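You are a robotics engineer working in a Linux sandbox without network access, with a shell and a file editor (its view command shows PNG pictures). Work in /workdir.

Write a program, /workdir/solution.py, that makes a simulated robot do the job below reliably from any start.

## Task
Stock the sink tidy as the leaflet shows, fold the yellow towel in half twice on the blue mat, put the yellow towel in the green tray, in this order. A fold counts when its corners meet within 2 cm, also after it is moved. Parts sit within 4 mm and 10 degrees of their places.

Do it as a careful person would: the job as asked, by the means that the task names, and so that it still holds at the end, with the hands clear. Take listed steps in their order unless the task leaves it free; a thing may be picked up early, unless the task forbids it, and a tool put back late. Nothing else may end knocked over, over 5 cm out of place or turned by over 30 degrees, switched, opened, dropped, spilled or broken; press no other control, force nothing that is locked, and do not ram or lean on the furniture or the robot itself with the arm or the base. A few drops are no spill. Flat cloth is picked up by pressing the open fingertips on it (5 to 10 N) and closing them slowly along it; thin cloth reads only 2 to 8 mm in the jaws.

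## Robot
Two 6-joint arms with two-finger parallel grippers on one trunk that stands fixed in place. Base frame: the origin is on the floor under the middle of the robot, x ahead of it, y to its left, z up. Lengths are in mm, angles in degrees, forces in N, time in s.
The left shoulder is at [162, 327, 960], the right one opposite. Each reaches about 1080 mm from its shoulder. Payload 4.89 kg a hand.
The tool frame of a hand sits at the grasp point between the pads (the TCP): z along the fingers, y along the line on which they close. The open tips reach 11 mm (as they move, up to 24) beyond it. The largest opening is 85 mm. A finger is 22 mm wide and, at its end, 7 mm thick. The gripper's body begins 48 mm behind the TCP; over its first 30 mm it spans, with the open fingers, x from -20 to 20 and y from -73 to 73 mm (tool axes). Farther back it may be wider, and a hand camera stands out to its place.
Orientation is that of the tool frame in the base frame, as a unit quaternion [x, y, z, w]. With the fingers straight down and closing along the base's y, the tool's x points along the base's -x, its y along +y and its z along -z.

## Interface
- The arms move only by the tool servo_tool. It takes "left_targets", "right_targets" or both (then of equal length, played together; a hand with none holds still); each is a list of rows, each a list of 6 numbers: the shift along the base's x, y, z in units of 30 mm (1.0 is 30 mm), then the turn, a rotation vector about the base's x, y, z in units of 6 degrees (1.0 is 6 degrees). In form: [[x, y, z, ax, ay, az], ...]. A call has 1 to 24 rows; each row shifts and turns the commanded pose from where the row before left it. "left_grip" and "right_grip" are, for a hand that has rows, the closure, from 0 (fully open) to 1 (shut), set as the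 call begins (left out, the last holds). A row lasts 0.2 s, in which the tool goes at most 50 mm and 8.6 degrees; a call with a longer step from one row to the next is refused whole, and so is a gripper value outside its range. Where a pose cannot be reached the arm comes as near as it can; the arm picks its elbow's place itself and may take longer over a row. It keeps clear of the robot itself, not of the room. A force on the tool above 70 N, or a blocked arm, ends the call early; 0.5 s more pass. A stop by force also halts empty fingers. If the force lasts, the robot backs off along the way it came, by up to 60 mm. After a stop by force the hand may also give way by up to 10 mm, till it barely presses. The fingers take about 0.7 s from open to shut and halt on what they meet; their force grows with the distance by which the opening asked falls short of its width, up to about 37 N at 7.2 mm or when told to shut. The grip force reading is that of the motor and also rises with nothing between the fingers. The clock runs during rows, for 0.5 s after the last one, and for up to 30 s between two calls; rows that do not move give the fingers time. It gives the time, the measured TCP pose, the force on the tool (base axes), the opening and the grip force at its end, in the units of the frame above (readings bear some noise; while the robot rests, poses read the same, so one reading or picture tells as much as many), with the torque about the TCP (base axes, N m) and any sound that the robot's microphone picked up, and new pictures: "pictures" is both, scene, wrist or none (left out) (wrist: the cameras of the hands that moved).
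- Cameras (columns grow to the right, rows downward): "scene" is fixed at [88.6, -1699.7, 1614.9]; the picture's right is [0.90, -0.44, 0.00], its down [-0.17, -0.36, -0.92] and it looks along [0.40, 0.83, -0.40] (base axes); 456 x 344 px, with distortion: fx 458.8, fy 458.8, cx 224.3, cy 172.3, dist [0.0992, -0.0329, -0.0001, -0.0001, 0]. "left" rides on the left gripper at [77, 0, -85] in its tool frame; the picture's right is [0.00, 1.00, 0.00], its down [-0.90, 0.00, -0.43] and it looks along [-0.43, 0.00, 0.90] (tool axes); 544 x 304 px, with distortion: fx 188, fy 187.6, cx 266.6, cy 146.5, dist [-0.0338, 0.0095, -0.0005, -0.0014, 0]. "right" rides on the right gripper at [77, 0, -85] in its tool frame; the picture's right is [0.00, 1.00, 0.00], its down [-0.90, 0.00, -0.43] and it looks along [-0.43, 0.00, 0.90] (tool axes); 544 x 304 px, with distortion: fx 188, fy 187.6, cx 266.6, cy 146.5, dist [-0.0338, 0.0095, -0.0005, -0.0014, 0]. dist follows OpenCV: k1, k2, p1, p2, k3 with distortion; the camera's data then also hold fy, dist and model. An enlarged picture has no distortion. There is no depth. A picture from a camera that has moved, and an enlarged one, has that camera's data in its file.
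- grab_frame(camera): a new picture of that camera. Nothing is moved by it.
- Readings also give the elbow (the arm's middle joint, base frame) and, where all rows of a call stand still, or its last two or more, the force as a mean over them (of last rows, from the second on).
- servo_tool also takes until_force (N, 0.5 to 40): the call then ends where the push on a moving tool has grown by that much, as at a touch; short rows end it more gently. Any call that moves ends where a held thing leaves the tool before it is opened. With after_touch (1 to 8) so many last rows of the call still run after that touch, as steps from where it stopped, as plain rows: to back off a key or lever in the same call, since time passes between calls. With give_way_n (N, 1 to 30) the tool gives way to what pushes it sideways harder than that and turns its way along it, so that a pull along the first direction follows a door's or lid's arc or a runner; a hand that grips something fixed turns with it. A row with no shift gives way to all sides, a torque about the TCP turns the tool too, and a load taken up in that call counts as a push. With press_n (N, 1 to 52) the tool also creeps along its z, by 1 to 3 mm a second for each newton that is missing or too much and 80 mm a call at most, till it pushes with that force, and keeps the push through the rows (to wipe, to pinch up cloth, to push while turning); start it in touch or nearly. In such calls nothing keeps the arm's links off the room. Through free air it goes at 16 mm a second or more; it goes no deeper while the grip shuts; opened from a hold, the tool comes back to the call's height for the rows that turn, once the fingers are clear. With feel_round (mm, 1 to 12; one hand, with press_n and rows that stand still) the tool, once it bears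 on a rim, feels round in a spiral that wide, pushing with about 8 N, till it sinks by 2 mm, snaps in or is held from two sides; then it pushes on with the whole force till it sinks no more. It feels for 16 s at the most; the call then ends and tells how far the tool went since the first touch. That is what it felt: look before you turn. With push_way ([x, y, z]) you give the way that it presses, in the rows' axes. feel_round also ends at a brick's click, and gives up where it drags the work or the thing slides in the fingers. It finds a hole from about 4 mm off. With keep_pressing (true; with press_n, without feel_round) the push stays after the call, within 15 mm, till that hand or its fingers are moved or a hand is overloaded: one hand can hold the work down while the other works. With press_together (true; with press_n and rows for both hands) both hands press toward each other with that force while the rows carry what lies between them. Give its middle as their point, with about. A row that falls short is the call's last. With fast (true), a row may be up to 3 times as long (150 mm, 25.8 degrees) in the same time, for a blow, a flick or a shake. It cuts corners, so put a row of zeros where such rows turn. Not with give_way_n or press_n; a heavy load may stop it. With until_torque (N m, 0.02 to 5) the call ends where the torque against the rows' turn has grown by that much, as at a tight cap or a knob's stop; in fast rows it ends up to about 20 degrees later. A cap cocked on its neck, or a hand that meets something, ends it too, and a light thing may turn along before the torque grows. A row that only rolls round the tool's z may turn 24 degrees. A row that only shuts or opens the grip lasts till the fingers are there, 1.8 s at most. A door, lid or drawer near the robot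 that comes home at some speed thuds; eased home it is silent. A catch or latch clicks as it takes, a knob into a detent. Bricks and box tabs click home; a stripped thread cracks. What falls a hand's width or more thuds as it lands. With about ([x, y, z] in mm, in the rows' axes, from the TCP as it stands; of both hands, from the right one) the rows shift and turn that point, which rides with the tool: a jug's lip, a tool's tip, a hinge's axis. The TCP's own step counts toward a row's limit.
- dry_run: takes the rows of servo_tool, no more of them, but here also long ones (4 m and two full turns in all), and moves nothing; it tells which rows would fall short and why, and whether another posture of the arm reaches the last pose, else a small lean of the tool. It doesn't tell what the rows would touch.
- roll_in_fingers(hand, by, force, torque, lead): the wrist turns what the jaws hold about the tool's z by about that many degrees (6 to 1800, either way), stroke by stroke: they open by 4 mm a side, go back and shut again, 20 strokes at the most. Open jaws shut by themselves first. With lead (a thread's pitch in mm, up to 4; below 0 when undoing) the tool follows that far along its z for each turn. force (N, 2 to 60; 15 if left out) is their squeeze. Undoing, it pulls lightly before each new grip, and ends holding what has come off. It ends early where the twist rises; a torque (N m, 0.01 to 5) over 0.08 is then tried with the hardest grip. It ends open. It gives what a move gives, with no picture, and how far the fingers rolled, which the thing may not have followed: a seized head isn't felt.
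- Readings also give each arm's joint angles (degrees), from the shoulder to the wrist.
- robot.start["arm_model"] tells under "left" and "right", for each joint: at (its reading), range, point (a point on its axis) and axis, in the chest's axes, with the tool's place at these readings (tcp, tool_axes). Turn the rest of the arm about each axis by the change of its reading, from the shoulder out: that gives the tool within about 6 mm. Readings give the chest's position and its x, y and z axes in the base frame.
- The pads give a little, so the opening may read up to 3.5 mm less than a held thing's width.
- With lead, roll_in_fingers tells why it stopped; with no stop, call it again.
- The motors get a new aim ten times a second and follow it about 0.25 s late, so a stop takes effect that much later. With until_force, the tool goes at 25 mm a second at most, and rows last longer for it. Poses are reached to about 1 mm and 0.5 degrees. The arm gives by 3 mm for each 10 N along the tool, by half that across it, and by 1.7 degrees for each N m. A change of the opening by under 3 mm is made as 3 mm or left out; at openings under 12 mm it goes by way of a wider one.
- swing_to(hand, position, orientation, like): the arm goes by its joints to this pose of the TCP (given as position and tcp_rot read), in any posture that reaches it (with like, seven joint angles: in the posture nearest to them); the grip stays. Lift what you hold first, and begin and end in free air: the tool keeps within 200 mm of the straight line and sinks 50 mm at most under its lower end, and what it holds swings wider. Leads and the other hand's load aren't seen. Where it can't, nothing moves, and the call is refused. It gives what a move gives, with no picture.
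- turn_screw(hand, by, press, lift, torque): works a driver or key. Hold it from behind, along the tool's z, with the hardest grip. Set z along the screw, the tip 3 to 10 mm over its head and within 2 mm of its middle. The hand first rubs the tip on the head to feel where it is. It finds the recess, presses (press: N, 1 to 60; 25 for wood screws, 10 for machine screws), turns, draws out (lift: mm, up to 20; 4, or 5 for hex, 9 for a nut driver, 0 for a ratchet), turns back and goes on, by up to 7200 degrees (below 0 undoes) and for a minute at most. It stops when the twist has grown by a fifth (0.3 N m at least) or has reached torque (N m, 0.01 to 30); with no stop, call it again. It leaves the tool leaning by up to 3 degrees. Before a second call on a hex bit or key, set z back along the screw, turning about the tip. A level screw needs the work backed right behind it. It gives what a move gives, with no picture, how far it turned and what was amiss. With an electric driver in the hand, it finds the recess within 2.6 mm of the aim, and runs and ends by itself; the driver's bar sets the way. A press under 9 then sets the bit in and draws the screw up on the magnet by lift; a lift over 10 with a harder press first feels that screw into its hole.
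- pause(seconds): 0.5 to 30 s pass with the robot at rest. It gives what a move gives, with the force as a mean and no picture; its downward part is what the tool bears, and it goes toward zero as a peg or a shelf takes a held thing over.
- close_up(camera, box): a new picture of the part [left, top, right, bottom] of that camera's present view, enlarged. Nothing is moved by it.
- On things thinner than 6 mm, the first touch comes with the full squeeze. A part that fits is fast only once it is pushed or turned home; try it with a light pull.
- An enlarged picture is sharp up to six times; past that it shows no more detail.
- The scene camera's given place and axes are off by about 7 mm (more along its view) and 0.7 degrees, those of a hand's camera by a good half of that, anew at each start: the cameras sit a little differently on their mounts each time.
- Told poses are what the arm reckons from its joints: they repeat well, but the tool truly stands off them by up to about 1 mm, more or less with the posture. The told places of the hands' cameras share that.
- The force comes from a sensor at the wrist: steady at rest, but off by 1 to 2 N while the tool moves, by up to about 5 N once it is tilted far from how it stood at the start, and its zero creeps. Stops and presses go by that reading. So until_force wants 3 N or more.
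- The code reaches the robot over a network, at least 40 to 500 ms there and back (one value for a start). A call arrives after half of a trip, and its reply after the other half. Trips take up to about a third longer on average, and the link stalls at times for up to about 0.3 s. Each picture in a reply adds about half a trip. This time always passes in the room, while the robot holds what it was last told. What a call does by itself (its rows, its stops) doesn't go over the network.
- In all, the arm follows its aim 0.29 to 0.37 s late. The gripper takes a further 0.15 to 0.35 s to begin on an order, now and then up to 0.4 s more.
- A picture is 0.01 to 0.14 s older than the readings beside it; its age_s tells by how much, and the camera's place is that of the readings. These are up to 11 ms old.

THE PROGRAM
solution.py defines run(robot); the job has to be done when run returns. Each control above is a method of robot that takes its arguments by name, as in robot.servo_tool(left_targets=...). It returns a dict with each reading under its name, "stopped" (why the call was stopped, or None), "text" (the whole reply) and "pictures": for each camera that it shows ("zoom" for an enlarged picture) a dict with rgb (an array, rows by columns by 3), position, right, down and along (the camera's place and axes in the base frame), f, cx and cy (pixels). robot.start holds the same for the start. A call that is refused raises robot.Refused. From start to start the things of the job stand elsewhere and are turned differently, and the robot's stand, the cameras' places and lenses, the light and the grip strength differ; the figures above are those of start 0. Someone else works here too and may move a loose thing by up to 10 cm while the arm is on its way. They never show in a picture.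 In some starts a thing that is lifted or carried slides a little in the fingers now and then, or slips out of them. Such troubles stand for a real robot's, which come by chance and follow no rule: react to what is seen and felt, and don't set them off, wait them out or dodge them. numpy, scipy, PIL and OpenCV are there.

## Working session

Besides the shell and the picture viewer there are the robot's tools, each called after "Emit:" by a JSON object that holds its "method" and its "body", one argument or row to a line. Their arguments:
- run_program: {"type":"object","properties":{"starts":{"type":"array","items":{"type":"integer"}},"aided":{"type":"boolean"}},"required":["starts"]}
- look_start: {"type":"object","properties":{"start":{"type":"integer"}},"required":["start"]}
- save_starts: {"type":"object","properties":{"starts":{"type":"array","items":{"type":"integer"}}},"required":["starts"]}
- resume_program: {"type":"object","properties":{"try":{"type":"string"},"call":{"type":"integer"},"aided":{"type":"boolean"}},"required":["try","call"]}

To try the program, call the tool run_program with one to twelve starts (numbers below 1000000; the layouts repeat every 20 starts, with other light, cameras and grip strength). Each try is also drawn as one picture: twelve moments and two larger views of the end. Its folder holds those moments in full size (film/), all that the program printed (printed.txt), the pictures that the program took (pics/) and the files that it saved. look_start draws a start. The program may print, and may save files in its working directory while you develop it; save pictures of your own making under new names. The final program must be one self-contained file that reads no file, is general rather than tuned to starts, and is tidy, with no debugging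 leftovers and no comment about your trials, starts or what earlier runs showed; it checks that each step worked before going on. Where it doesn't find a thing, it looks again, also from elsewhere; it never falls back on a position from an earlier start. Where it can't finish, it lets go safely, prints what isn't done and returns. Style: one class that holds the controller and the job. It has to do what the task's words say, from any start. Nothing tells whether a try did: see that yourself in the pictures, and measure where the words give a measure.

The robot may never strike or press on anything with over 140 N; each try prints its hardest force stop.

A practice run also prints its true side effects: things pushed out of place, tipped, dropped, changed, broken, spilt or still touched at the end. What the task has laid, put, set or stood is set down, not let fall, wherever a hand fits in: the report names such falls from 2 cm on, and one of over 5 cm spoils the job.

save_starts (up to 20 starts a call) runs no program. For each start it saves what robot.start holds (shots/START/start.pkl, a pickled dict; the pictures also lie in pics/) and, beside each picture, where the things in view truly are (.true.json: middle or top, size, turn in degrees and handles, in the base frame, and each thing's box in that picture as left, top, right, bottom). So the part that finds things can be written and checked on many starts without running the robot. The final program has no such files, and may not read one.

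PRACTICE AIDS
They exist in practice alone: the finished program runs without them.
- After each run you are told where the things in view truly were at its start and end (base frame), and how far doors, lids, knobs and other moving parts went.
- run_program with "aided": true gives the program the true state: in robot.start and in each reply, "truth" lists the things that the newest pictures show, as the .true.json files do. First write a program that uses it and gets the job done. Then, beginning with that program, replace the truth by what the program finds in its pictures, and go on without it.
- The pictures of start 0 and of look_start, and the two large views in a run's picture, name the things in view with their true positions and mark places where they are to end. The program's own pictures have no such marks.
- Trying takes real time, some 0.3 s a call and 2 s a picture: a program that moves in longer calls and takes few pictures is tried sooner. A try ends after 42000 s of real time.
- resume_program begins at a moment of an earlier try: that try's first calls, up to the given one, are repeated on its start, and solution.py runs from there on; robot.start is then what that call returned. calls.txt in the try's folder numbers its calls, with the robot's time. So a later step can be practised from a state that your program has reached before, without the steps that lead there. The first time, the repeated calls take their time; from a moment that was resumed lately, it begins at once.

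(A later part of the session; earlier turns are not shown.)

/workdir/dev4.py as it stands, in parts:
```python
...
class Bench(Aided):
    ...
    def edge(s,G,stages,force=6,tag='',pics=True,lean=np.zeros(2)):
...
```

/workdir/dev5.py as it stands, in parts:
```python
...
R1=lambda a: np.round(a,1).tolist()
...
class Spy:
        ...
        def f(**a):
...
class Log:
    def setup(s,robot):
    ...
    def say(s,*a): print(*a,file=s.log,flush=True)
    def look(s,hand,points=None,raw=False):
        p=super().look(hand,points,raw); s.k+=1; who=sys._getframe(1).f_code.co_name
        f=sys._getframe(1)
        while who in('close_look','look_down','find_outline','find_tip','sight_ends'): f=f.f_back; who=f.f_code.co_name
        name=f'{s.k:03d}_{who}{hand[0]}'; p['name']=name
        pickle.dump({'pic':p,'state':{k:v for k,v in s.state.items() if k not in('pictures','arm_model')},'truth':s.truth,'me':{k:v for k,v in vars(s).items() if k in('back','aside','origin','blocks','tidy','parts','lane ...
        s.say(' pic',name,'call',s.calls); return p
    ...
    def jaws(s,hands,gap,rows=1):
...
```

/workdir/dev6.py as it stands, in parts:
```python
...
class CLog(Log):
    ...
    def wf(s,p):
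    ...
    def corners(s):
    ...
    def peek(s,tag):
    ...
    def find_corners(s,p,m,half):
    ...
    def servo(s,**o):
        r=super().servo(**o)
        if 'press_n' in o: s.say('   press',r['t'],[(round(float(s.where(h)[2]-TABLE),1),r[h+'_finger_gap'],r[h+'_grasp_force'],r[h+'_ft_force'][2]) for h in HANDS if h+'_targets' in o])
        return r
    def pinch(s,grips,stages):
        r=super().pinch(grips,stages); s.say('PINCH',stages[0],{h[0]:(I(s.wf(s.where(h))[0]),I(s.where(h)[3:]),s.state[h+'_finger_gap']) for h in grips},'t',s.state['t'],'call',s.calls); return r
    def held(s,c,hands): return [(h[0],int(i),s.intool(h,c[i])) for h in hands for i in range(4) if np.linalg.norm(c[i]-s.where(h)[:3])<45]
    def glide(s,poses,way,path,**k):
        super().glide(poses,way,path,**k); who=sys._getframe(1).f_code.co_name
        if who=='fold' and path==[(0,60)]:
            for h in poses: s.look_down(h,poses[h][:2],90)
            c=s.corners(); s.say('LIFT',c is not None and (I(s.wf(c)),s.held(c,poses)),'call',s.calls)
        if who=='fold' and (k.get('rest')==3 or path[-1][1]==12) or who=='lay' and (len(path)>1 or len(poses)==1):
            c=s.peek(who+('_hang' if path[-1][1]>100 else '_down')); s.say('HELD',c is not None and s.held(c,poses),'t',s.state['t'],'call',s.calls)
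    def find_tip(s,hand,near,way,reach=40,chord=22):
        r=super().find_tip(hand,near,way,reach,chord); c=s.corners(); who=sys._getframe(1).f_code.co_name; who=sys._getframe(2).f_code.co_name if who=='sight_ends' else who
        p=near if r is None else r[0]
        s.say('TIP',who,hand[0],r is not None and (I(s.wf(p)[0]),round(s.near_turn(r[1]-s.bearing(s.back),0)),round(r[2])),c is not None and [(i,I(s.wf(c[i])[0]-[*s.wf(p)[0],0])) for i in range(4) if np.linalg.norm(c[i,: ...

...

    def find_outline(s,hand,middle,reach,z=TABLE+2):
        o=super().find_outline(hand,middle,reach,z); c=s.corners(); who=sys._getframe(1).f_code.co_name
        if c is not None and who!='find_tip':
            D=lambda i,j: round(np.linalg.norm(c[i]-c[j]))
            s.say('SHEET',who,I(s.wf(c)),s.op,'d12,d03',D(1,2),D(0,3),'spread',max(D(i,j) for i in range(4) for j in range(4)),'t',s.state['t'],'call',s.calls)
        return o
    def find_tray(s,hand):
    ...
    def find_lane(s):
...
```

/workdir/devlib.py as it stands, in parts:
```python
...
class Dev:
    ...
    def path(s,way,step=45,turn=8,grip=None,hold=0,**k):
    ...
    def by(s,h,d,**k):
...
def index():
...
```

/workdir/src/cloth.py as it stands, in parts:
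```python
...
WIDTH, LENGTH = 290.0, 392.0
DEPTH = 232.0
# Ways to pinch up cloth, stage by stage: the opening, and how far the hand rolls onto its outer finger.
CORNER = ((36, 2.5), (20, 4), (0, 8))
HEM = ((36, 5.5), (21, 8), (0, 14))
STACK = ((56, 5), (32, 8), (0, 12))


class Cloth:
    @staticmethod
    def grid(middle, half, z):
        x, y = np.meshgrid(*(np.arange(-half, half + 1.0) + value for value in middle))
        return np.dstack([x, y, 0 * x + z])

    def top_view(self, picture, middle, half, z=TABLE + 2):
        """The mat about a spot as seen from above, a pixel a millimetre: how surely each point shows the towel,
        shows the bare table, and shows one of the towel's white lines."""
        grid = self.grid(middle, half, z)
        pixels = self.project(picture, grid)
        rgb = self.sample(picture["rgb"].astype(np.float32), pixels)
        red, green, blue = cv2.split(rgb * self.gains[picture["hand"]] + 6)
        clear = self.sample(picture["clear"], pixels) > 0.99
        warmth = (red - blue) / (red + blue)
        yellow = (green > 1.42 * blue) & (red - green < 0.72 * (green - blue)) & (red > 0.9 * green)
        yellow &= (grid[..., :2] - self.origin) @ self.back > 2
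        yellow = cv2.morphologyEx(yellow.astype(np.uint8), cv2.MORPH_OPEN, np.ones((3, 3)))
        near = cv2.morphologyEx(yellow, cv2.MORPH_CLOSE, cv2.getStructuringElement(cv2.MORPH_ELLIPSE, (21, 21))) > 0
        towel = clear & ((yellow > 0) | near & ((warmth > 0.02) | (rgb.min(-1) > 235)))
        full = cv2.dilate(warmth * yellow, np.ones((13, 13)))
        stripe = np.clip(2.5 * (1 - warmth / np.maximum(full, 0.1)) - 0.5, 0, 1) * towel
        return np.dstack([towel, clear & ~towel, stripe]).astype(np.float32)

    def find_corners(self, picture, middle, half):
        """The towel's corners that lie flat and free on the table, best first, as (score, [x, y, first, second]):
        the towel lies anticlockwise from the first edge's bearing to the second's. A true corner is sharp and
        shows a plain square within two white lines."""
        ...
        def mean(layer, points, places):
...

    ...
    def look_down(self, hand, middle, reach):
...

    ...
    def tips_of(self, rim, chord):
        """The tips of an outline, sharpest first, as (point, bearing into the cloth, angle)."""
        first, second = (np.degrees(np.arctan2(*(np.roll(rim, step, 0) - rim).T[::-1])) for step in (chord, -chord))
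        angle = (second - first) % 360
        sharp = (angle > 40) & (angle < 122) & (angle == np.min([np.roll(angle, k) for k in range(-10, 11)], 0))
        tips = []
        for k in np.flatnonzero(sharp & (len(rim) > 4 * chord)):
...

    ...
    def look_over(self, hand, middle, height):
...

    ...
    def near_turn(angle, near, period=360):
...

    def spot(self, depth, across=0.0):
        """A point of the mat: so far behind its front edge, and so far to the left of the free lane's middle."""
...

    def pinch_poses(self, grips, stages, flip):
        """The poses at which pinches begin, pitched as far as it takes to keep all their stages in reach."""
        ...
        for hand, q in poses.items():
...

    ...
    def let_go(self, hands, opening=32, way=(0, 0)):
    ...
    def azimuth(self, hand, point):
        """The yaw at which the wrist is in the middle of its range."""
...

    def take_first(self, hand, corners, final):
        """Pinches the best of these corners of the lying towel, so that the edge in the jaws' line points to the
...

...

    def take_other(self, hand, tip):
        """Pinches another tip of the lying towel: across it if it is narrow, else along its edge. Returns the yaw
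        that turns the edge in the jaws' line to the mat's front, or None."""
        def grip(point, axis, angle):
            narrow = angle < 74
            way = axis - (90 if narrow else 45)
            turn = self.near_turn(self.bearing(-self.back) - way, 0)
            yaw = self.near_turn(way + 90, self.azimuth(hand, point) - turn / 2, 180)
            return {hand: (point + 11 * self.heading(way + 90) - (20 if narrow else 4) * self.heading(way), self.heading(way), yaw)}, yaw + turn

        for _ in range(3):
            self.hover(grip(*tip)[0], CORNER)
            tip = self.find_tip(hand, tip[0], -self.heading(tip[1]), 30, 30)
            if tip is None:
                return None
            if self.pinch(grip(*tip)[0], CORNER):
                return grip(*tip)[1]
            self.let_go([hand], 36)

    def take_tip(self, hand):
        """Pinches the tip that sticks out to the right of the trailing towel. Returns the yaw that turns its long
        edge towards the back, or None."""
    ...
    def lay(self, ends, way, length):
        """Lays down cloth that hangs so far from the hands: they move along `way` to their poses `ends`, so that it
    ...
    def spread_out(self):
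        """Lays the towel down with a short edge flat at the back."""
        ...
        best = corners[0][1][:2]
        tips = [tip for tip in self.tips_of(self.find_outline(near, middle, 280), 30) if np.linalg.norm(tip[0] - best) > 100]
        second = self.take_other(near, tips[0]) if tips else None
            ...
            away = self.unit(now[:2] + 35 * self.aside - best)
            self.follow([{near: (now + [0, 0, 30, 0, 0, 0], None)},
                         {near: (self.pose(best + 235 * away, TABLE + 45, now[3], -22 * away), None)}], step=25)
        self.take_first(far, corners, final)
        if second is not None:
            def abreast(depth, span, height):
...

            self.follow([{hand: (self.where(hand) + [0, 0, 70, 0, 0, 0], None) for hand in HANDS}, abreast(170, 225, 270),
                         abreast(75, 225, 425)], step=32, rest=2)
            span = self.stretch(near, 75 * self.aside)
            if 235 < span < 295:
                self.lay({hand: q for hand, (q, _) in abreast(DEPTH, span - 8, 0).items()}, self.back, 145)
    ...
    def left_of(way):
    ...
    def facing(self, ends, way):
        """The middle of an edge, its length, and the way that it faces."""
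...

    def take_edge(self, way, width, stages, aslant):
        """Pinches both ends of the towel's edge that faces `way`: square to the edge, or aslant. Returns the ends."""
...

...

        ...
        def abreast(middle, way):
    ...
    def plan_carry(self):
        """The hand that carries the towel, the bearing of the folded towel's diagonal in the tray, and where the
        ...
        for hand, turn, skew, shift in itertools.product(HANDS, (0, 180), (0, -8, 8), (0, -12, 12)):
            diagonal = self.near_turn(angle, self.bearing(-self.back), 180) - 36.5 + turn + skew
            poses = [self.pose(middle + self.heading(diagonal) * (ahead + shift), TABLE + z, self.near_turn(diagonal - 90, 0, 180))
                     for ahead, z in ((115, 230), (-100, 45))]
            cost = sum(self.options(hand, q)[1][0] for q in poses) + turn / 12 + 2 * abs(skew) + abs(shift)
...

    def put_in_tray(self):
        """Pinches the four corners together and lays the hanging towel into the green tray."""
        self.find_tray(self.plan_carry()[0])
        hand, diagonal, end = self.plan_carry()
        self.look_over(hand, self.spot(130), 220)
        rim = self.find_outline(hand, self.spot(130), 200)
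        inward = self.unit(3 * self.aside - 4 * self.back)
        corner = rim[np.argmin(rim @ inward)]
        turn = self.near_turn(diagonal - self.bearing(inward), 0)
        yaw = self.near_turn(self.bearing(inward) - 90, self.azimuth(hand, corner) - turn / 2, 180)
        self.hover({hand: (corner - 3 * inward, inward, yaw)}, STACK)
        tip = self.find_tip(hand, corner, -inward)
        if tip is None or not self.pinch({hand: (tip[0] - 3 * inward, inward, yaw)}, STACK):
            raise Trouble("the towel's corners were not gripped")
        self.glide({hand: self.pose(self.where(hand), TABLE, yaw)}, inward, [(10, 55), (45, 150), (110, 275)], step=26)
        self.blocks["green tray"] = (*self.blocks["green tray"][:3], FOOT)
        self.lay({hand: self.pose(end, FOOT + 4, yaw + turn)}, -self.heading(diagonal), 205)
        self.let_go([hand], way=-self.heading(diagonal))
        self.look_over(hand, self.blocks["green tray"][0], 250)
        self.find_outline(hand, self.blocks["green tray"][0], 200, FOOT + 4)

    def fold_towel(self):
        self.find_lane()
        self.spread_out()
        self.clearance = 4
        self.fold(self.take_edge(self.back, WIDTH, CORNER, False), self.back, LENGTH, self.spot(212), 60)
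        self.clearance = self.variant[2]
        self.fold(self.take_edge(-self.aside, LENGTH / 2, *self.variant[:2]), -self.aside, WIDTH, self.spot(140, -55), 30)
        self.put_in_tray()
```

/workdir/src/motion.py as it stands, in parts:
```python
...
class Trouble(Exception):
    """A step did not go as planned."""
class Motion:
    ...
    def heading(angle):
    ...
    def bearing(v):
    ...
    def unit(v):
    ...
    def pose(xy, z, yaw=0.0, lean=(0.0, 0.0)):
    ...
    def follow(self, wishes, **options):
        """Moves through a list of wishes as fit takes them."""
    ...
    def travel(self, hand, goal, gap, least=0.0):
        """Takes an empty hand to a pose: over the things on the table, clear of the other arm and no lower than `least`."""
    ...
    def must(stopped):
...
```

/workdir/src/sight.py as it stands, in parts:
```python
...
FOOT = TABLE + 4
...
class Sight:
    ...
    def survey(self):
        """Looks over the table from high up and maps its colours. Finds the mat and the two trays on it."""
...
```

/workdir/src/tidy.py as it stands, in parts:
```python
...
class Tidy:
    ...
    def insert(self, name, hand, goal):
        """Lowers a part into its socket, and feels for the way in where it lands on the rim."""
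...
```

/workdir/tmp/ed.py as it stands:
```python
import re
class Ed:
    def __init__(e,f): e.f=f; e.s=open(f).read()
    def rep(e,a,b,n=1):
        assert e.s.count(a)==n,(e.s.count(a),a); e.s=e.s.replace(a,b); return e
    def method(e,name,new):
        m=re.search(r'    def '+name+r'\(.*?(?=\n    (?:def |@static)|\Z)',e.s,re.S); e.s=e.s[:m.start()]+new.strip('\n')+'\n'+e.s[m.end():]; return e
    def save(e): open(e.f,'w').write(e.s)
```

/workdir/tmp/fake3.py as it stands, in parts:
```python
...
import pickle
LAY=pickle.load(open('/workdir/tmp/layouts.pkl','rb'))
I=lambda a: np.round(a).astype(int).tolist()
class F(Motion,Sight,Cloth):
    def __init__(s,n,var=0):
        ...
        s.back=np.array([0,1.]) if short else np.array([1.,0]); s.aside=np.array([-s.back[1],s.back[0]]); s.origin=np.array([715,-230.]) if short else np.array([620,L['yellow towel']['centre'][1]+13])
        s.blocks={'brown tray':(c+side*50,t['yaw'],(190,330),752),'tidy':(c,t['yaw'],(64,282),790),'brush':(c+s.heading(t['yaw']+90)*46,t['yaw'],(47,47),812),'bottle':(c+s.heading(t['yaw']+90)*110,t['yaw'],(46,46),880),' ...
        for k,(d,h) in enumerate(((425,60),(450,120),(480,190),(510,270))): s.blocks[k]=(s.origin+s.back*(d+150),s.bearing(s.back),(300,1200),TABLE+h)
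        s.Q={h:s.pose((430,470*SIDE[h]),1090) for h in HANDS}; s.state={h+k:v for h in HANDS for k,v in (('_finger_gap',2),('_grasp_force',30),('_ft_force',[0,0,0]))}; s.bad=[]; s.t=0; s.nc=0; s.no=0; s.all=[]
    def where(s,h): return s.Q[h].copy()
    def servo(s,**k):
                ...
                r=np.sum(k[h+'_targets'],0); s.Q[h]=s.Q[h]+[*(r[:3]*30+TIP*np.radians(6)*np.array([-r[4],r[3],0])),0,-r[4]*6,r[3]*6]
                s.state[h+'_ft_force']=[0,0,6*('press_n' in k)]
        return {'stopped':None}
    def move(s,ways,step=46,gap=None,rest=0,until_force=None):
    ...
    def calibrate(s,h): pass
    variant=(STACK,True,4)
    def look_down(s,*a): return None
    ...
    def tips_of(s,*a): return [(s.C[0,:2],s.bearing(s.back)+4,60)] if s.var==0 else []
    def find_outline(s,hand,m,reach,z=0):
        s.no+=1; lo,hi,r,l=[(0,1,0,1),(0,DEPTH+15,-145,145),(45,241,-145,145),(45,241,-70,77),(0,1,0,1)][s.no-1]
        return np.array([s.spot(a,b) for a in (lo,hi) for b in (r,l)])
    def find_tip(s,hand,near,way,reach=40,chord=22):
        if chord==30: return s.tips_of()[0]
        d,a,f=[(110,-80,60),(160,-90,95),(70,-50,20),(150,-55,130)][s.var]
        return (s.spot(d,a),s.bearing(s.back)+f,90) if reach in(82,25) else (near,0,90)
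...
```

```bash
cd /workdir; cat > tmp/e1.py <<'E'
import sys; sys.path.insert(0,'/workdir/tmp')
from ed import Ed
e=Ed('/workdir/src/cloth.py')
e.rep('''# Ways to pinch up cloth, stage by stage: the opening, and how far the hand rolls onto its outer finger.
CORNER = ((36, 2.5), (20, 4), (0, 8))
HEM = ((36, 5.5), (21, 8), (0, 14))
STACK = ((56, 5), (32, 8), (0, 12))
''','''# Ways to pinch up cloth: its thickness under the inner finger, and the openings through which the jaws close.
TONGUE = (0.0, (40, 16))
CORNER = (1.1, (38, 27, 16))
SINGLE = (1.1, (42, 29, 16))
DOUBLE = (2.1, (50, 38, 27, 16))
STACK = (4.2, (58, 44, 30, 18))
''')
e.rep("sharp = (angle > 40) & (angle < 122)","sharp = (angle > 24) & (angle < 122)")
e.method('pinch_poses','''
    @staticmethod
    def tilt(thickness, gap):
        """The roll at which one finger stands on cloth so thick, and the other on the mat."""
        return np.degrees(np.arcsin(thickness / (gap + 7)))

    def pinch_poses(self, grips, kind, flip):
        """The poses at which pinches begin, pitched as far as it takes to keep all their stages in reach."""
        (thickness, gaps), wishes, rolls = kind, {}, {}
        first = self.tilt(thickness, gaps[0])
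        for hand, (point, inward, yaw) in grips.items():
            rolls[hand] = first if inward @ (point - [60, 420 * SIDE[hand]]) > 0 else self.tilt(thickness, gaps[-1]) + 2
            wishes[hand] = self.pose(point + inward * gaps[0] / 2, TABLE + 1, yaw, inward * rolls[hand]), self.heading(yaw)
        poses = self.fit(wishes, gaps[0], flip)
        for hand, q in poses.items():
            pitch = q[4:] @ wishes[hand][1]
            q += np.r_[wishes[hand][1] * np.clip(pitch / 1.5, -8, 8), 11 * abs(np.sin(np.radians(pitch))), 0, (first - rolls[hand]) * grips[hand][1]]
        return poses
''')
e.method('pinch','''
    def load(self, hand):
        return np.r_[self.state[hand + "_ft_force"], self.state[hand + "_wrist_torque"]]

    def pinch(self, grips, kind):
        """Pinches up cloth for {hand: (where the outer finger sets down, the way to the inner one, yaw)}. The inner
        finger pins the layers while the outer one slides on the mat and arches them; the torque tells whether
        both bear. Returns whether each hand holds cloth."""
        def imbalance(hand):
            (x, y), load = grips[hand][1], self.load(hand) - free[hand]
            lever = (1000 * load[3:5] @ [y, -x] - TIP * load[:2] @ [x, y]) / max(load[2], 3)
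            return np.clip(lever / (self.state[hand + "_finger_gap"] / 2 + 3.5), -1, 1) - 0.2

        def stroke(gap, shift, rolls):
            count, order = max(1, int(shift / 2.5)), {}
            for hand, (_, (x, y), _) in grips.items():
                row = np.r_[np.array([x, y, 0]) * (shift - TIP * np.radians(rolls(hand))) / 30, np.array([y, -x, 0]) * rolls(hand) / 6]
                order.update({hand + "_targets": [(row / count).tolist()] * count + STILL * 2, hand + "_grip": 1 - gap / 85})
            self.must(self.servo(press_n=10, **order)["stopped"])

        (thickness, gaps), poses = kind, self.pinch_poses(grips, kind, False)
        for hand in sorted(poses, key=lambda hand: np.linalg.norm((self.where(hand) - poses[hand])[:2])):
            self.travel(hand, poses[hand] + [0, 0, 50, 0, 0, 0], gaps[0], TABLE + 80)
        self.must(self.move({hand: [q + [0, 0, 18, 0, 0, 0]] for hand, q in poses.items()}, step=18, rest=2))
        free = {hand: self.load(hand) for hand in grips}
        self.must(self.move({hand: [q + [0, 0, 6, 0, 0, 0], q] for hand, q in poses.items()}, step=18))
        stroke(gaps[0], 0, lambda hand: self.tilt(thickness, gaps[0]) - self.where(hand)[4:] @ grips[hand][1])
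        for _ in range(5):
            if all(abs(imbalance(hand)) < 0.35 and self.load(hand)[2] - free[hand][2] > 6 for hand in grips):
                break
            stroke(gaps[0], 0, lambda hand: imbalance(hand) * (0.3 + abs(imbalance(hand)) / 2))
        for before, gap in zip(gaps, gaps[1:]):
            stroke(gap, ((before - gap) / 2 + 5 * (gap == gaps[-1])) * (thickness > 0),
                   lambda hand: self.tilt(thickness, gap) - self.tilt(thickness, before) + imbalance(hand) / 2)
        stroke(0, 0, lambda hand: 2)
        self.move({hand: [self.where(hand) + [0, 0, 4, 0, 0, 0]] for hand in grips}, gap=0, rest=2)
        return self.holds(grips, 1.0)
''')
e.method('holds','''
    def holds(self, hands, least=0.5):
        return all(self.state[hand + "_finger_gap"] > least for hand in hands)
''')
e.method('hover','''
    def hover(self, grips, kind, flip=False):
        """Brings the hands above their grips, to look from close by. Returns their yaws."""
        opening = kind[1][0]
        poses = self.fit({hand: (q + [0, 0, 80, 0, 0, 0], None) for hand, q in self.pinch_poses(grips, kind, flip).items()}, opening)
        for hand in sorted(poses, key=lambda hand: np.linalg.norm((self.where(hand) - poses[hand])[:2])):
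            self.travel(hand, poses[hand], opening)
        return {hand: q[3] for hand, q in poses.items()}
''')
e.method('take_first','''
    def take_first(self, hand, corner, final):
        """Pinches a flat corner of the lying towel, so that the edge in the jaws' line points to the mat's front
        once the hand's yaw is `final`."""
        def grip(corner):
            second, arm = (corner[2] + corner[3]) / 2 + 45, corner[:2] - [60, 420 * SIDE[hand]]
            skew = np.clip(self.near_turn(self.bearing(arm) + 90 - second, 0, 180), -15, 15) * np.clip(np.linalg.norm(arm) / 50 - 18, 0, 1)
            inward = self.heading(second + skew)
            yaw = self.near_turn(final + second + skew - self.bearing(-self.back), self.azimuth(hand, corner))
            return {hand: (corner[:2] + (12 + skew / 3) * self.heading(corner[2]) - (4 + abs(skew) / 5) * inward, inward, yaw)}

        def best(middle, half, picture):
            return next((place for score, place in self.find_corners(picture, middle, half)
                         if score > 0.7 and abs(grip(place)[hand][2] - self.azimuth(hand, place)) < 170), None)

        for _ in range(5):
            self.hover(grip(corner), CORNER)
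            seen = best(corner[:2], 70, self.look_down(hand, corner[:2], 75))
            if seen is None:
                self.follow([{hand: (self.where(hand) + [0, 0, 130, 0, 0, 0], None)}], rest=1)
                corner = best(corner[:2], 190, self.look_down(hand, corner[:2], 190))
                if corner is None:
                    break
            elif self.pinch(grip(seen), CORNER):
                return
            else:
                self.let_go([hand], 36)
        raise Trouble("no corner of the towel could be taken")
''')
e.method('take_other','''
    def take_other(self, hand, tip):
        """Pinches another tip of the lying towel: across it if it is narrow, else along its edge. Returns the yaw
        that turns the edge in the jaws' line to the mat's front, or None."""
        def grip(point, axis, angle):
            narrow = angle < 74
            way = axis - (90 if narrow else 45)
            turn = self.near_turn(self.bearing(-self.back) - way, 0)
            yaw = self.near_turn(way + 90, self.azimuth(hand, point) - turn / 2, 180)
            point = point + (7 if narrow else 11) * self.heading(way + 90) - (20 if narrow else 4) * self.heading(way)
            return {hand: (point, self.heading(way), yaw)}, TONGUE if narrow else CORNER, yaw + turn

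        for _ in range(3):
            self.hover(*grip(*tip)[:2])
            tip = self.find_tip(hand, tip[0], -self.heading(tip[1]), 30, 30)
            if tip is None:
                return None
            if self.pinch(*grip(*tip)[:2]):
                return grip(*tip)[2]
            self.let_go([hand], 36)
''')
e.rep('''if np.linalg.norm(tip[0] - best) > 100]''','''if np.linalg.norm(tip[0] - best) > 100 and tip[2] > 40]''')
e.rep('''self.pose(best + 235 * away, TABLE + 45, now[3], -22 * away), None)}], step=25)
        self.take_first(far, corners, final)''','''self.pose(now[:2] + 15 * away, TABLE + 35, now[3], -28 * away), None)}], step=25)
        self.take_first(far, corners[0][1], final)''')
e.rep('''self.follow([{near: (now + [0, 0, 30, 0, 0, 0], None)},''','''self.follow([{near: (now + [0, 0, 22, 0, 0, 0], None)},''')
e.method('sight_ends','''
    def find_end(self, hand, near, way, side, reach):
        """The corner near a spot where the towel's edges that face `way` and `side` meet, and how far the outline
        strays from a square corner there. None if the towel is not there."""
        axes = np.array([way, side])
        rim = (self.find_outline(hand, near, reach + 60) - near) @ axes.T
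        rim = rim[np.abs(rim).max(1) < reach + 55]
        tip = rim[np.argmax(rim.sum(1))] if len(rim) else np.full(2, np.inf)
        runs = [rim[(np.abs(tip[1 - k] - rim[:, 1 - k] - 33) < 19) & (rim[:, k] > tip[k] - 28), k] for k in (0, 1)]
        if np.abs(tip).max() > reach or min(map(len, runs)) < 12:
            return None
        corner = np.array([np.median(run) for run in runs])
        return near + corner @ axes, max(np.linalg.norm(corner - tip), *(np.ptp(np.percentile(run, [10, 90])) for run in runs))

    def sight_ends(self, ends, way, reach=40, flaw=np.inf):
        """Has each hand's camera find its end {hand: point} of an edge that faces `way`. None if one is amiss."""
        middle, _, out = self.facing(ends, way)
        seen = {hand: self.find_end(hand, point, out, self.unit(point - middle), reach) for hand, point in ends.items()}
        return {hand: end[0] for hand, end in seen.items()} if all(end and end[1] < flaw for end in seen.values()) else None
''')
e.method('take_edge','''
    def find_edges(self, way, width):
        """Sights the lying towel from above. Returns the ends {hand: point} of its edge that faces `way`, which
        must be about so wide, and of the opposite one."""
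        self.look_over("right", self.spot(160), 260)
        rim = self.find_outline("right", self.spot(160), 240)
        side = self.left_of(way) * np.sign(self.left_of(way) @ [-1, 1])
        edges = [{hand: rim[np.argmax(rim @ (out + SIDE[hand] * side))] for hand in HANDS} for out in (way, -way)]
        if abs(self.facing(edges[0], way)[1] - width) > 35:
            raise Trouble("the towel does not lie flat")
        return edges

    def take_edge(self, ends, way, kind, margins):
        """Pinches the towel's edge that faces `way`, each hand so far from its end. Returns how far inside the edge
        the jaws hold it, and a function that gives the hands' poses on the mat at another, opposite edge."""
        def grips(yaws):
            middle, _, out = self.facing(ends, way)
            return {hand: (point + 5 * out + margins[hand] * self.unit(middle - point), -out,
                           self.near_turn(self.bearing(out) + 90, yaws[hand], 180)) for hand, point in ends.items()}

        def place(target):
            goal, _, faces = self.facing(target, -out)
            turn = self.near_turn(self.bearing(-faces) - self.bearing(out), 0)
            return {hand: self.pose(goal + self.left_of(-faces) * ((q[:2] - middle) @ self.left_of(out)) * 1.01, TABLE, q[3] + turn,
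                                    self.heading(q[3] + turn) * (q[4:] @ self.heading(q[3]))) for hand, q in now.items()}, faces

        for _ in range(3):
            yaws = self.hover(grips(dict.fromkeys(HANDS, 0)), kind, flip=True)
            ends = self.sight_ends(ends, way)
            if not ends:
                break
            if self.pinch(grips(yaws), kind):
                (middle, _, out), now = self.facing(ends, way), {hand: self.where(hand) for hand in HANDS}
                return kind[1][0] - 8, place
            self.let_go(HANDS, way=way)
        raise Trouble("the towel's edge was not gripped at both ends")
''')
e.method('fold','''
    def land(self, poses, way, inset):
        """Brings the held edge down on the one that faces `way`, lets go, and strokes its curl out flat."""
        self.glide(poses, way, [(-inset - 8, 27), (-inset, 13)], step=16, rest=1)
        self.jaws(HANDS, 28)
        self.must(self.follow([{hand: (q + [*way * (ahead - inset), up, 0, 0, 0], None) for hand, q in poses.items()}
                               for ahead, up in ((30, 13), (40, 50), (40, 90))], step=15))

    def fold_once(self):
        """Lifts the towel by its back edge, trails the other one down at the mat's front, lays half the towel out
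        from there, and brings the held edge over onto the lying one."""
        held = self.find_edges(self.back, WIDTH)[0]
        inset, place = self.take_edge(held, self.back, SINGLE, dict.fromkeys(HANDS, self.variant["margin"]))
        tail = {hand: self.spot(45, np.sign((held[hand] - held[OTHER[hand]]) @ self.aside) * WIDTH / 2) for hand in HANDS}
        hang, (poses, way) = LENGTH - inset, place(tail)
        self.glide({hand: self.where(hand) for hand in HANDS}, way, [(5, 60)], step=16)
        for _ in range(3):
            self.glide(poses, way, [(23, hang + 30)], step=30, rest=3)
            self.glide(poses, way, [(19, hang + 3), (-22, hang - 20), (-112, hang - 35), (-237, 190), (-232, 170), (-157, 105), (-90, 55)],
                       step=22, rest=1)
            ends = self.sight_ends(tail, way, 48, 15)
            if ends and self.facing(ends, way)[1] > WIDTH - 22:
                return self.land(*place(ends), inset)
            self.glide(poses, way, [(-60, 200)], step=30)
        raise Trouble("the towel's lower half did not lie flat")

    def fold_twice(self):
        """Turns the left half of the doubled towel over onto the right half."""
        for margin in (self.variant["hem"], 30, 55):
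            held, far = self.find_edges(self.aside, LENGTH / 2)
            front = min(HANDS, key=lambda hand: held[hand] @ self.back)
            inset, place = self.take_edge(held, self.aside, DOUBLE, {front: margin, OTHER[front]: 27})
            (poses, way), start = place(far), {hand: self.where(hand) for hand in HANDS}
            radius = WIDTH / 2 - inset
            arc = [(ahead * radius - WIDTH / 2, up * radius) for ahead, up in ((-0.8, 0.42), (-0.45, 0.72), (0.15, 0.8), (0.62, 0.52))]
            self.glide(poses, way, arc[:2], step=22)
            if ((self.find_outline(front, held[front] + 60 * way, 110) - held[front]) @ way).min() > self.variant["left"]:
                self.glide(poses, way, arc[2:], step=24, rest=1)
                return self.land(*place(self.sight_ends(far, way, 25, 15) or far), inset)
            self.glide(start, way, [(15, 35), (-8, 8)], step=16)
            self.let_go(HANDS, way=-way)
        raise Trouble("the towel's lower layer did not come along")
''')
e.rep("diagonal = self.near_turn(angle, self.bearing(-self.back), 180) - 36.5 + turn + skew","diagonal = self.near_turn(angle, self.bearing(self.back), 180) + 36.5 + turn + skew")
e.method('put_in_tray','''
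    def put_in_tray(self):
        """Pinches the four corners together and lays the hanging towel into the green tray."""
        self.find_tray(self.plan_carry()[0])
        hand, diagonal, end = self.plan_carry()
        self.look_over(hand, self.spot(140, -70), 220)
        rim = self.find_outline(hand, self.spot(140, -70), 190)
        corner, closed = (rim[pick(rim @ (self.back + self.aside))] for pick in (np.argmin, np.argmax))
        inward = self.unit(closed - corner)
        turn = self.near_turn(diagonal - self.bearing(inward), 0)
        yaw = self.near_turn(self.bearing(inward) - 90, self.azimuth(hand, corner) - turn / 2, 180)
        self.hover({hand: (corner - 3 * inward, inward, yaw)}, STACK)
        rim = self.find_outline(hand, corner, 70)
        corner = rim[rim @ inward < (rim @ inward).min() + 6].mean(0)
        if not self.pinch({hand: (corner - 7 * inward, inward, yaw)}, STACK):
            raise Trouble("the towel's corners were not gripped")
        self.glide({hand: self.pose(self.where(hand), TABLE, yaw)}, inward, [(10, 55), (45, 150), (100, 260)], step=26)
        self.blocks["green tray"] = (*self.blocks["green tray"][:3], FOOT)
        self.lay({hand: self.pose(end, FOOT + 4, yaw + turn)}, -self.heading(diagonal), 190)
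        self.let_go([hand], 44, -self.heading(diagonal))
        self.look_over(hand, self.blocks["green tray"][0], 250)
        self.find_outline(hand, self.blocks["green tray"][0], 200, FOOT + 4)
''')
e.rep("for ahead, z in ((115, 230), (-100, 45))]","for ahead, z in ((120, 215), (-80, 45))]")
e.method('fold_towel','''
    def fold_towel(self):
        self.find_lane()
        self.spread_out()
        self.fold_once()
        self.fold_twice()
        self.put_in_tray()
''')
e.save()

e=Ed('/workdir/dev6.py')
e.rep("""        if 'press_n' in o: s.say('   press',r['t'],[(round(float(s.where(h)[2]-TABLE),1),r[h+'_finger_gap'],r[h+'_grasp_force'],r[h+'_ft_force'][2]) for h in HANDS if h+'_targets' in o])""",
"""        if 'press_n' in o:
            L=sys._getframe(2).f_locals
            s.say('   press',r['t'],[R1([s.where(h)[2]-TABLE,s.where(h)[4:]@L['grips'][h][1],r[h+'_finger_gap'],r[h+'_ft_force'][2],L['imbalance'](h)]) for h in L['grips']] if 'imbalance' in L else '')""")
e.rep("s.say('PINCH',stages[0],","s.say('PINCH',stages[1][0],")
e.method('glide','''
    def glide(s,poses,way,path,**k):
        super().glide(poses,way,path,**k); who=sys._getframe(1).f_code.co_name
        if who=='fold_once' and k.get('rest')==3 or who=='lay' and (len(path)>1 or len(poses)==1):
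            c=s.peek(who+('_hang' if path[-1][1]>100 else '_down')); s.say('HELD',c is not None and s.held(c,poses),'t',s.state['t'],'call',s.calls)
    def find_end(s,hand,near,way,side,reach):
        r=super().find_end(hand,near,way,side,reach); c=s.corners(); f=sys._getframe(1)
        while f.f_code.co_name in('sight_ends','<dictcomp>'): f=f.f_back
        p=near if r is None else r[0]
        s.say('END',f.f_code.co_name,hand[0],r is not None and (I(s.wf(p)[0]),round(r[1])),c is not None and [(i,I(s.wf(c[i])[0]-[*s.wf(p)[0],0])) for i in range(4) if np.linalg.norm(c[i,:2]-p)<60 and c[i,2]<775]); return r
''')
e.rep("if c is not None and who!='find_tip':","if c is not None and who not in('find_tip','find_end'):")
e.save()
e=Ed('/workdir/dev5.py')
e.rep("'find_tip','sight_ends')","'find_tip','sight_ends','find_end','<dictcomp>')").save()

e=Ed('/workdir/tmp/fake3.py')
e.rep("variant=(STACK,True,4)","variant=dict(margin=35,hem=42,left=-999)")
e.rep("s.state[h+'_ft_force']=[0,0,6*('press_n' in k)]","s.state[h+'_ft_force']=[0,0,10*('press_n' in k)]")
e.rep("('_ft_force',[0,0,0]))","('_ft_force',[0,0,0]),('_wrist_torque',[0,0,0]))")
e.method('find_outline','''
    def find_outline(s,hand,m,reach,z=0):
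        s.no+=1; lo,hi,r,l=[(0,1,0,1),(0,DEPTH+15,-145,145),(45,241,-145,145),(45,241,-145,0),(45,241,-145,2),(45,241,-145,2),(0,1,0,1)][s.no-1]
        return np.array([s.spot(a,b) for a in (lo,hi) for b in (r,l)])
    def find_end(s,hand,near,*a): return near,0
''')
e.save()
E
python3 tmp/e1.py; cd tmp; time python3 fake3.py $(seq 0 19) 2>&1 | cut -c1-240 | head -80
```

```text
3 lane [665, -90] free 33 t 180 ('right', 144.5)
     take_first/hover/travel {'l': [658, 89, 823, 70, 5, 11]} [[0, 199]] 72 [('l', 3, 0)]
     look_over/park/travel {'l': [430, 470, 1090, 0, 0, 0]} [[-4, 68]] 122 [('l', 3, 0)]
6 lane [670, -90] free 33 t 175 ('right', 123.5)
     take_first/hover/travel {'l': [658, 89, 823, 70, 5, 11]} [[0, 199]] 72 [('l', 3, 0)]
     look_over/park/travel {'l': [430, 470, 1090, 0, 0, 0]} [[-4, 63]] 54 [('l', 3, 0)]
11 lane [760, -120] free 17 t 182 ('right', 21.5)
     fold_twice/land/follow {'l': [715, -263, 830, 0, 20, 0], 'r': [832, -263, 830, 0, -12, -2]} [[1, 33], [34, 67]] 47 [('l', 'green tray', 4)]
14 lane [760, -80] free 70 t 183 ('right', 41.5)
     spread_out/take_first/pinch {'r': [939, -2, 744, 175, 16, -3]} [[55, 9]] -1 []
     spread_out/take_first/pinch {'r': [937, -18, 748, 175, 16, -6]} [[54, 11]] 0 []
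     spread_out/follow {'l': [695, 32, 1165, -90, 0, 0], 'r': [695, -192, 1165, 90, 0, 0]} [[77, 29], [57, 11]] 2 []
15 lane [760, -4] free 7 t 187 ('right', 12.5)
     spread_out/take_first/pinch {'r': [939, -2, 744, 175, 16, -3]} [[55, 9]] -1 []
     spread_out/take_first/pinch {'r': [937, -18, 748, 175, 16, -6]} [[54, 11]] 0 []
     spread_out/follow {'l': [695, 108, 1165, -90, 0, 0], 'r': [695, -116, 1165, 90, 0, 0]} [[77, 59], [57, 11]] 2 []
     fold_twice/take_edge/pinch {'l': [715, 121, 746, 0, 28, -2], 'r': [842, 121, 743, 0, 12, -2]} [[17, 316], [1, 13]] 15 [('r', 'brush', 2)]
17 lane [760, -80] free 35 t 183 ('right', 41.5)
     take_edge/pinch/travel {'l': [715, 45, 794, 0, 16, -2]} [[34, 233]] -1 []
     take_edge/pinch/travel {'r': [833, 44, 791, 0, 0, -2]} [[46, 14]] 4 []
18 lane [660, -90] free 31 t 176 ('right', 113.5)
     take_first/hover/travel {'l': [658, 89, 823, 70, 5, 11]} [[0, 199]] 72 [('l', 3, 0)]
19 lane [760, -80] free 67 t 182 ('right', 43.5)
     spread_out/take_first/pinch {'r': [939, -2, 744, 175, 16, -3]} [[55, 9]] -1 []
     spread_out/take_first/pinch {'r': [937, -18, 748, 175, 16, -6]} [[54, 11]] 0 []
     spread_out/follow {'l': [695, 32, 1165, -90, 0, 0], 'r': [695, -192, 1165, 90, 0, 0]} [[77, 29], [57, 11]] 2 []
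real	0m19.441s
user	0m19.274s
sys	0m0.232s
```

```bash
cd /workdir/tmp; cat > f4.py <<'E'
from fake3 import *
for hem in (42,28):
  F.variant=dict(margin=35,hem=hem,left=-999)
  for n in (0,1,2,3,4,5,7,8,11,13,15,17):
    d=F(n,0); d.fold_towel()
    print(hem,n,int(d.spot(140)[1]),[(r[1],r[3]) for r in d.all if r[0].endswith('take_edge/pinch')][1::3])
E
python3 f4.py | cut -c1-260; python3 fake3.py 0:0:v | cut -c1-200
```

```text
42 0 -125 [({'l': [851, -20, 743, -90, -1, -8], 'r': [851, -235, 741, -90, -1, 0]}, 92), ({'l': [715, 0, 745, 0, 24, -2], 'r': [834, 0, 741, 0, 0, -2]}, 27)]
42 1 -114 [({'l': [851, -7, 742, -90, -1, -4], 'r': [851, -224, 741, -90, -1, 0]}, 86), ({'l': [715, 11, 746, 0, 28, -2], 'r': [834, 11, 741, 0, 0, -2]}, 34)]
42 2 -109 [({'l': [851, -2, 742, -90, -1, -4], 'r': [851, -219, 741, -90, -1, 0]}, 86), ({'l': [715, 16, 745, 0, 20, -2], 'r': [834, 16, 741, 0, 0, -2]}, 19)]
42 3 -90 [({'l': [563, 1, 743, -180, 12, -1], 'r': [775, 1, 741, 0, 0, -1]}, 32), ({'l': [540, -16, 741, -90, 2, 0], 'r': [540, -143, 741, 90, 2, 0]}, 39)]
42 4 -170 [({'l': [851, -68, 744, 90, -1, -16], 'r': [851, -280, 741, -90, -1, 0]}, 42), ({'l': [715, -45, 744, 0, 16, -2], 'r': [829, -45, 743, 0, -8, -2]}, 26)]
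42 5 -209 [({'l': [851, -107, 745, 90, -1, -24], 'r': [851, -319, 741, -90, -1, 0]}, 62), ({'l': [715, -84, 743, 0, 12, -2], 'r': [826, -84, 743, 0, -12, -2]}, 24)]
42 7 -119 [({'l': [851, -12, 742, 90, -1, -4], 'r': [851, -229, 741, 90, -1, 0]}, 83), ({'l': [715, 6, 745, 0, 20, -2], 'r': [831, 6, 742, 0, -4, -2]}, 26)]
42 8 -124 [({'l': [851, -22, 743, 90, -1, -12], 'r': [851, -234, 741, -90, -1, 0]}, 32), ({'l': [715, 1, 745, 0, 20, -2], 'r': [831, 1, 742, 0, -4, -2]}, 26)]
42 11 -120 [({'l': [851, -13, 742, -90, -1, -4], 'r': [851, -230, 741, -90, -1, 0]}, 86), ({'l': [715, 5, 745, 0, 20, -2], 'r': [831, 5, 742, 0, -4, -2]}, 26)]
42 13 -105 [({'l': [851, 2, 742, 90, -1, -4], 'r': [851, -215, 741, 90, -1, 0]}, 83), ({'l': [715, 20, 745, 0, 24, -2], 'r': [834, 20, 741, 0, 0, -2]}, 27)]
42 15 -4 [({'l': [851, 106, 741, 90, -1, 0], 'r': [851, -114, 741, 90, -1, 0]}, 78), ({'l': [715, 121, 746, 0, 28, -2], 'r': [842, 121, 743, 0, 12, -2]}, 15)]
42 17 -80 [({'l': [851, 30, 741, -90, -1, 0], 'r': [851, -190, 741, -90, -1, 0]}, 78), ({'l': [715, 45, 744, 0, 16, -2], 'r': [833, 44, 741, 0, 0, -2]}, 7)]
28 0 -125 [({'l': [851, -20, 743, -90, -1, -8], 'r': [851, -235, 741, -90, -1, 0]}, 92), ({'l': [701, 0, 745, 0, 24, -2], 'r': [834, 0, 741, 0, 0, -2]}, 40)]
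28 1 -114 [({'l': [851, -7, 742, -90, -1, -4], 'r': [851, -224, 741, -90, -1, 0]}, 86), ({'l': [701, 11, 745, 0, 24, -2], 'r': [834, 11, 741, 0, 0, -2]}, 40)]
28 2 -109 [({'l': [851, -2, 742, -90, -1, -4], 'r': [851, -219, 741, -90, -1, 0]}, 86), ({'l': [701, 16, 745, 0, 20, -2], 'r': [834, 16, 741, 0, 0, -2]}, 33)]
28 3 -90 [({'l': [563, 1, 743, -180, 12, -1], 'r': [775, 1, 741, 0, 0, -1]}, 32), ({'l': [540, -16, 741, -90, 2, 0], 'r': [540, -157, 741, 90, 2, 0]}, 53)]
28 4 -170 [({'l': [851, -68, 744, 90, -1, -16], 'r': [851, -280, 741, -90, -1, 0]}, 42), ({'l': [701, -45, 743, 0, 12, -2], 'r': [829, -45, 743, 0, -8, -2]}, 27)]
28 5 -209 [({'l': [851, -107, 745, 90, -1, -24], 'r': [851, -319, 741, -90, -1, 0]}, 62), ({'l': [701, -84, 745, 0, 20, -2], 'r': [831, -84, 742, 0, -4, -2]}, 40)]
28 7 -119 [({'l': [851, -12, 742, 90, -1, -4], 'r': [851, -229, 741, 90, -1, 0]}, 83), ({'l': [701, 6, 745, 0, 20, -2], 'r': [834, 6, 741, 0, 0, -2]}, 33)]
28 8 -124 [({'l': [851, -22, 743, 90, -1, -12], 'r': [851, -234, 741, -90, -1, 0]}, 32), ({'l': [701, 1, 745, 0, 20, -2], 'r': [834, 1, 741, 0, 0, -2]}, 33)]
28 11 -120 [({'l': [851, -13, 742, -90, -1, -4], 'r': [851, -230, 741, -90, -1, 0]}, 86), ({'l': [701, 5, 745, 0, 20, -2], 'r': [834, 5, 741, 0, 0, -2]}, 33)]
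28 13 -105 [({'l': [851, 2, 742, 90, -1, -4], 'r': [851, -215, 741, 90, -1, 0]}, 83), ({'l': [701, 20, 745, 0, 20, -2], 'r': [834, 20, 741, 0, 0, -2]}, 33)]
28 15 -4 [({'l': [851, 106, 741, 90, -1, 0], 'r': [851, -114, 741, 90, -1, 0]}, 78), ({'l': [701, 121, 746, 0, 28, -2], 'r': [842, 121, 743, 0, 12, -2]}, 25)]
28 17 -80 [({'l': [851, 30, 741, -90, -1, 0], 'r': [851, -190, 741, -90, -1, 0]}, 78), ({'l': [701, 45, 745, 0, 24, -2], 'r': [837, 45, 742, 0, 4, -2]}, 34)]
0:0:v lane [760, -125] free 32 t 183 ('right', 58.5)
     look_over/park/travel {'r': [430, -470, 1090, 0, 0, 0]} [[405, 349]] 333 []
     look_over/view/travel {'l': [786, -67, 1040, -90, 7, -5]} [[255, 19]] 333 []
     take_other/hover/travel {'l': [791, -105, 821, 4, 0, 0]} [[136, 17]] 355 []
     take_other/pinch/travel {'l': [791, -105, 791, 4, 0, 0]} [[106, 17]] 355 []
     spread_out/take_other/pinch {'l': [791, -105, 759, 4, 0, 0]} [[74, 21]] 355 []
     spread_out/take_other/pinch {'l': [791, -105, 741, 4, 0, 0]} [[56, 25]] 355 []
     spread_out/take_other/pinch {'l': [791, -105, 745, 4, 0, -2]} [[55, 31]] 358 []
     spread_out/follow {'l': [776, -102, 775, 4, 28, -4]} [[59, 30]] 332 []
     take_first/hover/travel {'r': [932, -103, 822, 174, 8, 0]} [[82, 22]] 54 []
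     take_first/pinch/travel {'r': [932, -103, 792, 174, 4, -2]} [[62, 7]] 57 []
     spread_out/take_first/pinch {'r': [932, -103, 760, 174, 4, -2]} [[46, 7]] 53 []
     spread_out/take_first/pinch {'r': [932, -103, 742, 174, 4, -2]} [[42, 10]] 43 []
     spread_out/take_first/pinch {'r': [931, -118, 746, 174, 3, -5]} [[43, 11]] 44 []
     spread_out/follow {'l': [695, -12, 1165, -90, 3, -2], 'r': [695, -238, 1165, 90, 0, 0]} [[77, 14], [44, 11]] 32 []
     spread_out/stretch {'l': [695, 29, 1165, -90, 3, -2]} [[383, 28]] 148 []
     lay/glide/follow {'l': [691, 4, 940, -90, 0, 0], 'r': [691, -254, 940, 90, 0, 0]} [[169, 47], [219, 95]] 170 []
     lay/glide/follow {'l': [852, 4, 752, -90, 0, 0], 'r': [852, -254, 752, 90, 0, 0]} [[45, 30], [58, 117]] 170 []
     spread_out/let_go {'l': [867, 4, 842, -90, 4, -2], 'r': [867, -254, 842, 90, 0, 0]} [[45, 23], [58, 89]] 170 []
     look_over/park/travel {'l': [430, 470, 1090, 0, 0, 0]} [[84, 25]] 179 []
     look_over/view/travel {'r': [780, -103, 1000, -90, 0, 0]} [[97, 76]] 412 []
     take_edge/hover/travel {'r': [851, -235, 821, -90, -1, 0]} [[100, 76]] 412 []
     take_edge/hover/travel {'l': [851, -20, 823, -90, -1, -8]} [[76, 24]] 92 []
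     take_edge/pinch/travel {'l': [851, -20, 793, -90, -1, -8]} [[70, 24]] 91 []
     take_edge/pinch/travel {'r': [851, -235, 791, -90, -1, 0]} [[84, 98]] 91 []
     fold_once/take_edge/pinch {'l': [851, -20, 761, -90, -1, -8], 'r': [851, -235, 759, -90, -1, 0]} [[43, 28], [73, 103]] 92 []
     fold_once/take_edge/pinch {'l': [851, -20, 743, -90, -1, -8], 'r': [851, -235, 741, -90, -1, 0]} [[29, 31], [55, 107]] 92 []
     fold_once/take_edge/pinch {'l': [833, -20, 747, -90, -5, -8], 'r': [833, -235, 745, -90, -5, 0]} [[32, 35], [54, 110]] 92 []
     fold_once/glide/follow {'l': [828, -20, 807, -90, -5, -8], 'r': [828, -235, 805, -90, -5, 0]} [[36, 33], [57, 107]] 92 []
     fold_once/glide/follow {'l': [642, -19, 1128, -90, 0, -8], 'r': [642, -236, 1128, -90, 0, 0]} [[85, 33], [99, 107]] 92 []
     fold_once/glide/follow {'l': [755, -19, 795, -90, 0, -8], 'r': [755, -236, 795, -90, 0, 0]} [[74, 19], [110, 29]] 94 []
     land/glide/follow {'l': [699, -19, 753, -90, 0, -8], 'r': [699, -236, 753, -90, 0, 0]} [[49, 119], [68, 202]] 94 []
     fold_once/land/follow {'l': [659, -19, 830, -90, 0, -8], 'r': [659, -236, 830, -90, 0, 0]} [[49, 172], [68, 241]] 94 []
     look_over/park/travel {'l': [430, 470, 1090, 0, 0, 0]} [[109, 195]] 94 []
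     look_over/view/travel {'r': [780, -103, 1000, -90, 0, 0]} [[145, 76]] 412 []
     take_edge/hover/travel {'r': [834, 0, 821, 0, 0, -2]} [[54, 31]] 394 []
     take_edge/hover/travel {'l': [715, 0, 826, 0, 31, -4]} [[54, 261]] 40 []
     take_edge/pinch/travel {'l': [715, 0, 795, 0, 24, -2]} [[35, 235]] 28 []
     take_edge/pinch/travel {'r': [834, 0, 791, 0, 0, -2]} [[36, 31]] 27 []
     fold_twice/take_edge/pinch {'l': [715, 0, 763, 0, 24, -2], 'r': [834, 0, 759, 0, 0, -2]} [[29, 237], [35, 36]] 27 []
     fold_twice/take_edge/pinch {'l': [715, 0, 745, 0, 24, -2], 'r': [834, 0, 741, 0, 0, -2]} [[20, 239], [23, 39]] 27 []
     fold_twice/take_edge/pinch {'l': [715, -22, 749, 0, 24, -7], 'r': [834, -22, 745, 0, 0, -7]} [[50, 237], [43, 40]] 27 []
     fold_twice/glide/follow {'l': [715, -79, 814, 0, 24, 0], 'r': [835, -79, 814, 0, -7, -3]} [[40, 180], [37, 21]] 27 []
     fold_twice/glide/follow {'l': [715, -189, 794, 0, 24, 0], 'r': [835, -189, 794, 0, -8, -2]} [[102, 103], [106, 32]] 46 []
     land/glide/follow {'l': [715, -228, 753, 0, 24, 0], 'r': [835, -228, 753, 0, -8, -2]} [[61, 75], [66, 73]] 47 []
     fold_twice/land/follow {'l': [715, -268, 830, 0, 24, 0], 'r': [835, -268, 830, 0, -8, -2]} [[61, 39], [49, 86]] 47 []
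     look_over/park/travel {'l': [430, 470, 1090, 0, 0, 0]} [[127, 39]] 47 []
     look_over/view/travel {'r': [834, -430, 1020, -90, 0, 0]} [[74, 79]] 451 []
     look_over/park/travel {'l': [430, 470, 1090, 0, 0, 0]} [[405, 349]] 464 []
     look_over/view/travel {'r': [760, -184, 960, -90, 0, 0]} [[231, 79]] 426 []
     put_in_tray/hover/travel {'r': [686, -254, 821, -53, 3, 2]} [[133, 136]] 426 []
     put_in_tray/pinch/travel {'r': [683, -257, 791, -53, 3, 2]} [[103, 286]] 439 []
     put_in_tray/pinch {'r': [683, -257, 759, -53, 3, 2]} [[71, 296]] 441 []
     put_in_tray/pinch {'r': [683, -257, 741, -53, 3, 2]} [[53, 300]] 444 []
     put_in_tray/pinch {'r': [703, -242, 745, -53, 9, 7]} [[49, 311]] 446 []
     put_in_tray/glide/follow {'r': [783, -182, 1000, -53, 0, 0]} [[51, 100]] 429 []
     lay/glide/follow {'r': [900, -350, 993, -32, 0, 0]} [[195, 26]] 429 []
     lay/glide/follow {'r': [792, -525, 760, -32, 0, 0]} [[23, 26]] 460 []
     put_in_tray/let_go {'r': [784, -538, 850, -32, 0, 0]} [[23, 176]] 469 []
     look_over/park/travel {'l': [430, 470, 1090, 0, 0, 0]} [[405, 349]] 469 []
     look_over/view/travel {'r': [834, -438, 990, -90, 0, 0]} [[113, 91]] 464 []
```

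```bash
cd /workdir; python3 - <<'E'
import sys; sys.path.insert(0,'/workdir/tmp')
from ed import Ed
e=Ed('/workdir/src/cloth.py')
e.rep("self.pose(now[:2] + 15 * away, TABLE + 35, now[3], -28 * away)","self.pose(now[:2] + 22 * away, TABLE + 38, now[3], -38 * away)")
e.rep("abreast(170, 225, 270),\n                         abreast(75, 225, 425)]","abreast(170, 225, 270),\n                         abreast(75, 238, 425)]")
e.rep("75 * self.aside)","62 * self.aside)").rep("if 235 < span < 295:","if 246 < span < 296:")
e.save()
E
cat > solution.py <<'E'
import sys; sys.path.insert(0,'/workdir')
from dev6 import *
class Job(CLog,Motion,Sight,Tidy,Cloth): pass
def run(robot):
    j=Job(); j.setup(robot); k=index(); j.variant=dict(margin=(35,22,45)[k%3],hem=(40,28)[k//3%2],left=-999); j.say('VAR',j.variant)
    try:
        j.survey(); b=j.blocks['brown tray']; j.blocks['things']=(b[0],b[1],(300,150),812); j.fold_towel(); print('done',j.variant)
    except Exception as e:
        j.say('FAIL',traceback.format_exc()[-900:]); print('FAIL',repr(e)[:90]); j.peek('fail')
E
rm -f tmp/idx/*; cd tmp; python3 fake3.py 14 15 19 17 4 5 | cut -c1-200; cat cs.sh
```

```text
15 lane [760, -4] free 7 t 187 ('right', 12.5)
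     fold_twice/take_edge/pinch {'l': [715, 121, 746, 0, 28, -2], 'r': [842, 121, 743, 0, 12, -2]} [[17, 316], [1, 13]] 15 [('r', 'brush', 2)]
17 lane [760, -80] free 35 t 183 ('right', 41.5)
     take_edge/pinch/travel {'l': [715, 45, 794, 0, 16, -2]} [[34, 233]] -1 []
     take_edge/pinch/travel {'r': [833, 44, 791, 0, 0, -2]} [[46, 14]] 4 []
#!/bin/bash
# cs.sh RUN pattern
for d in /workdir/runs/$1_start*; do echo "== ${d##*start}"; grep -E "^($2)" $d/log.txt | sed 's/, /,/g' | cut -c1-${3:-200}; done
```

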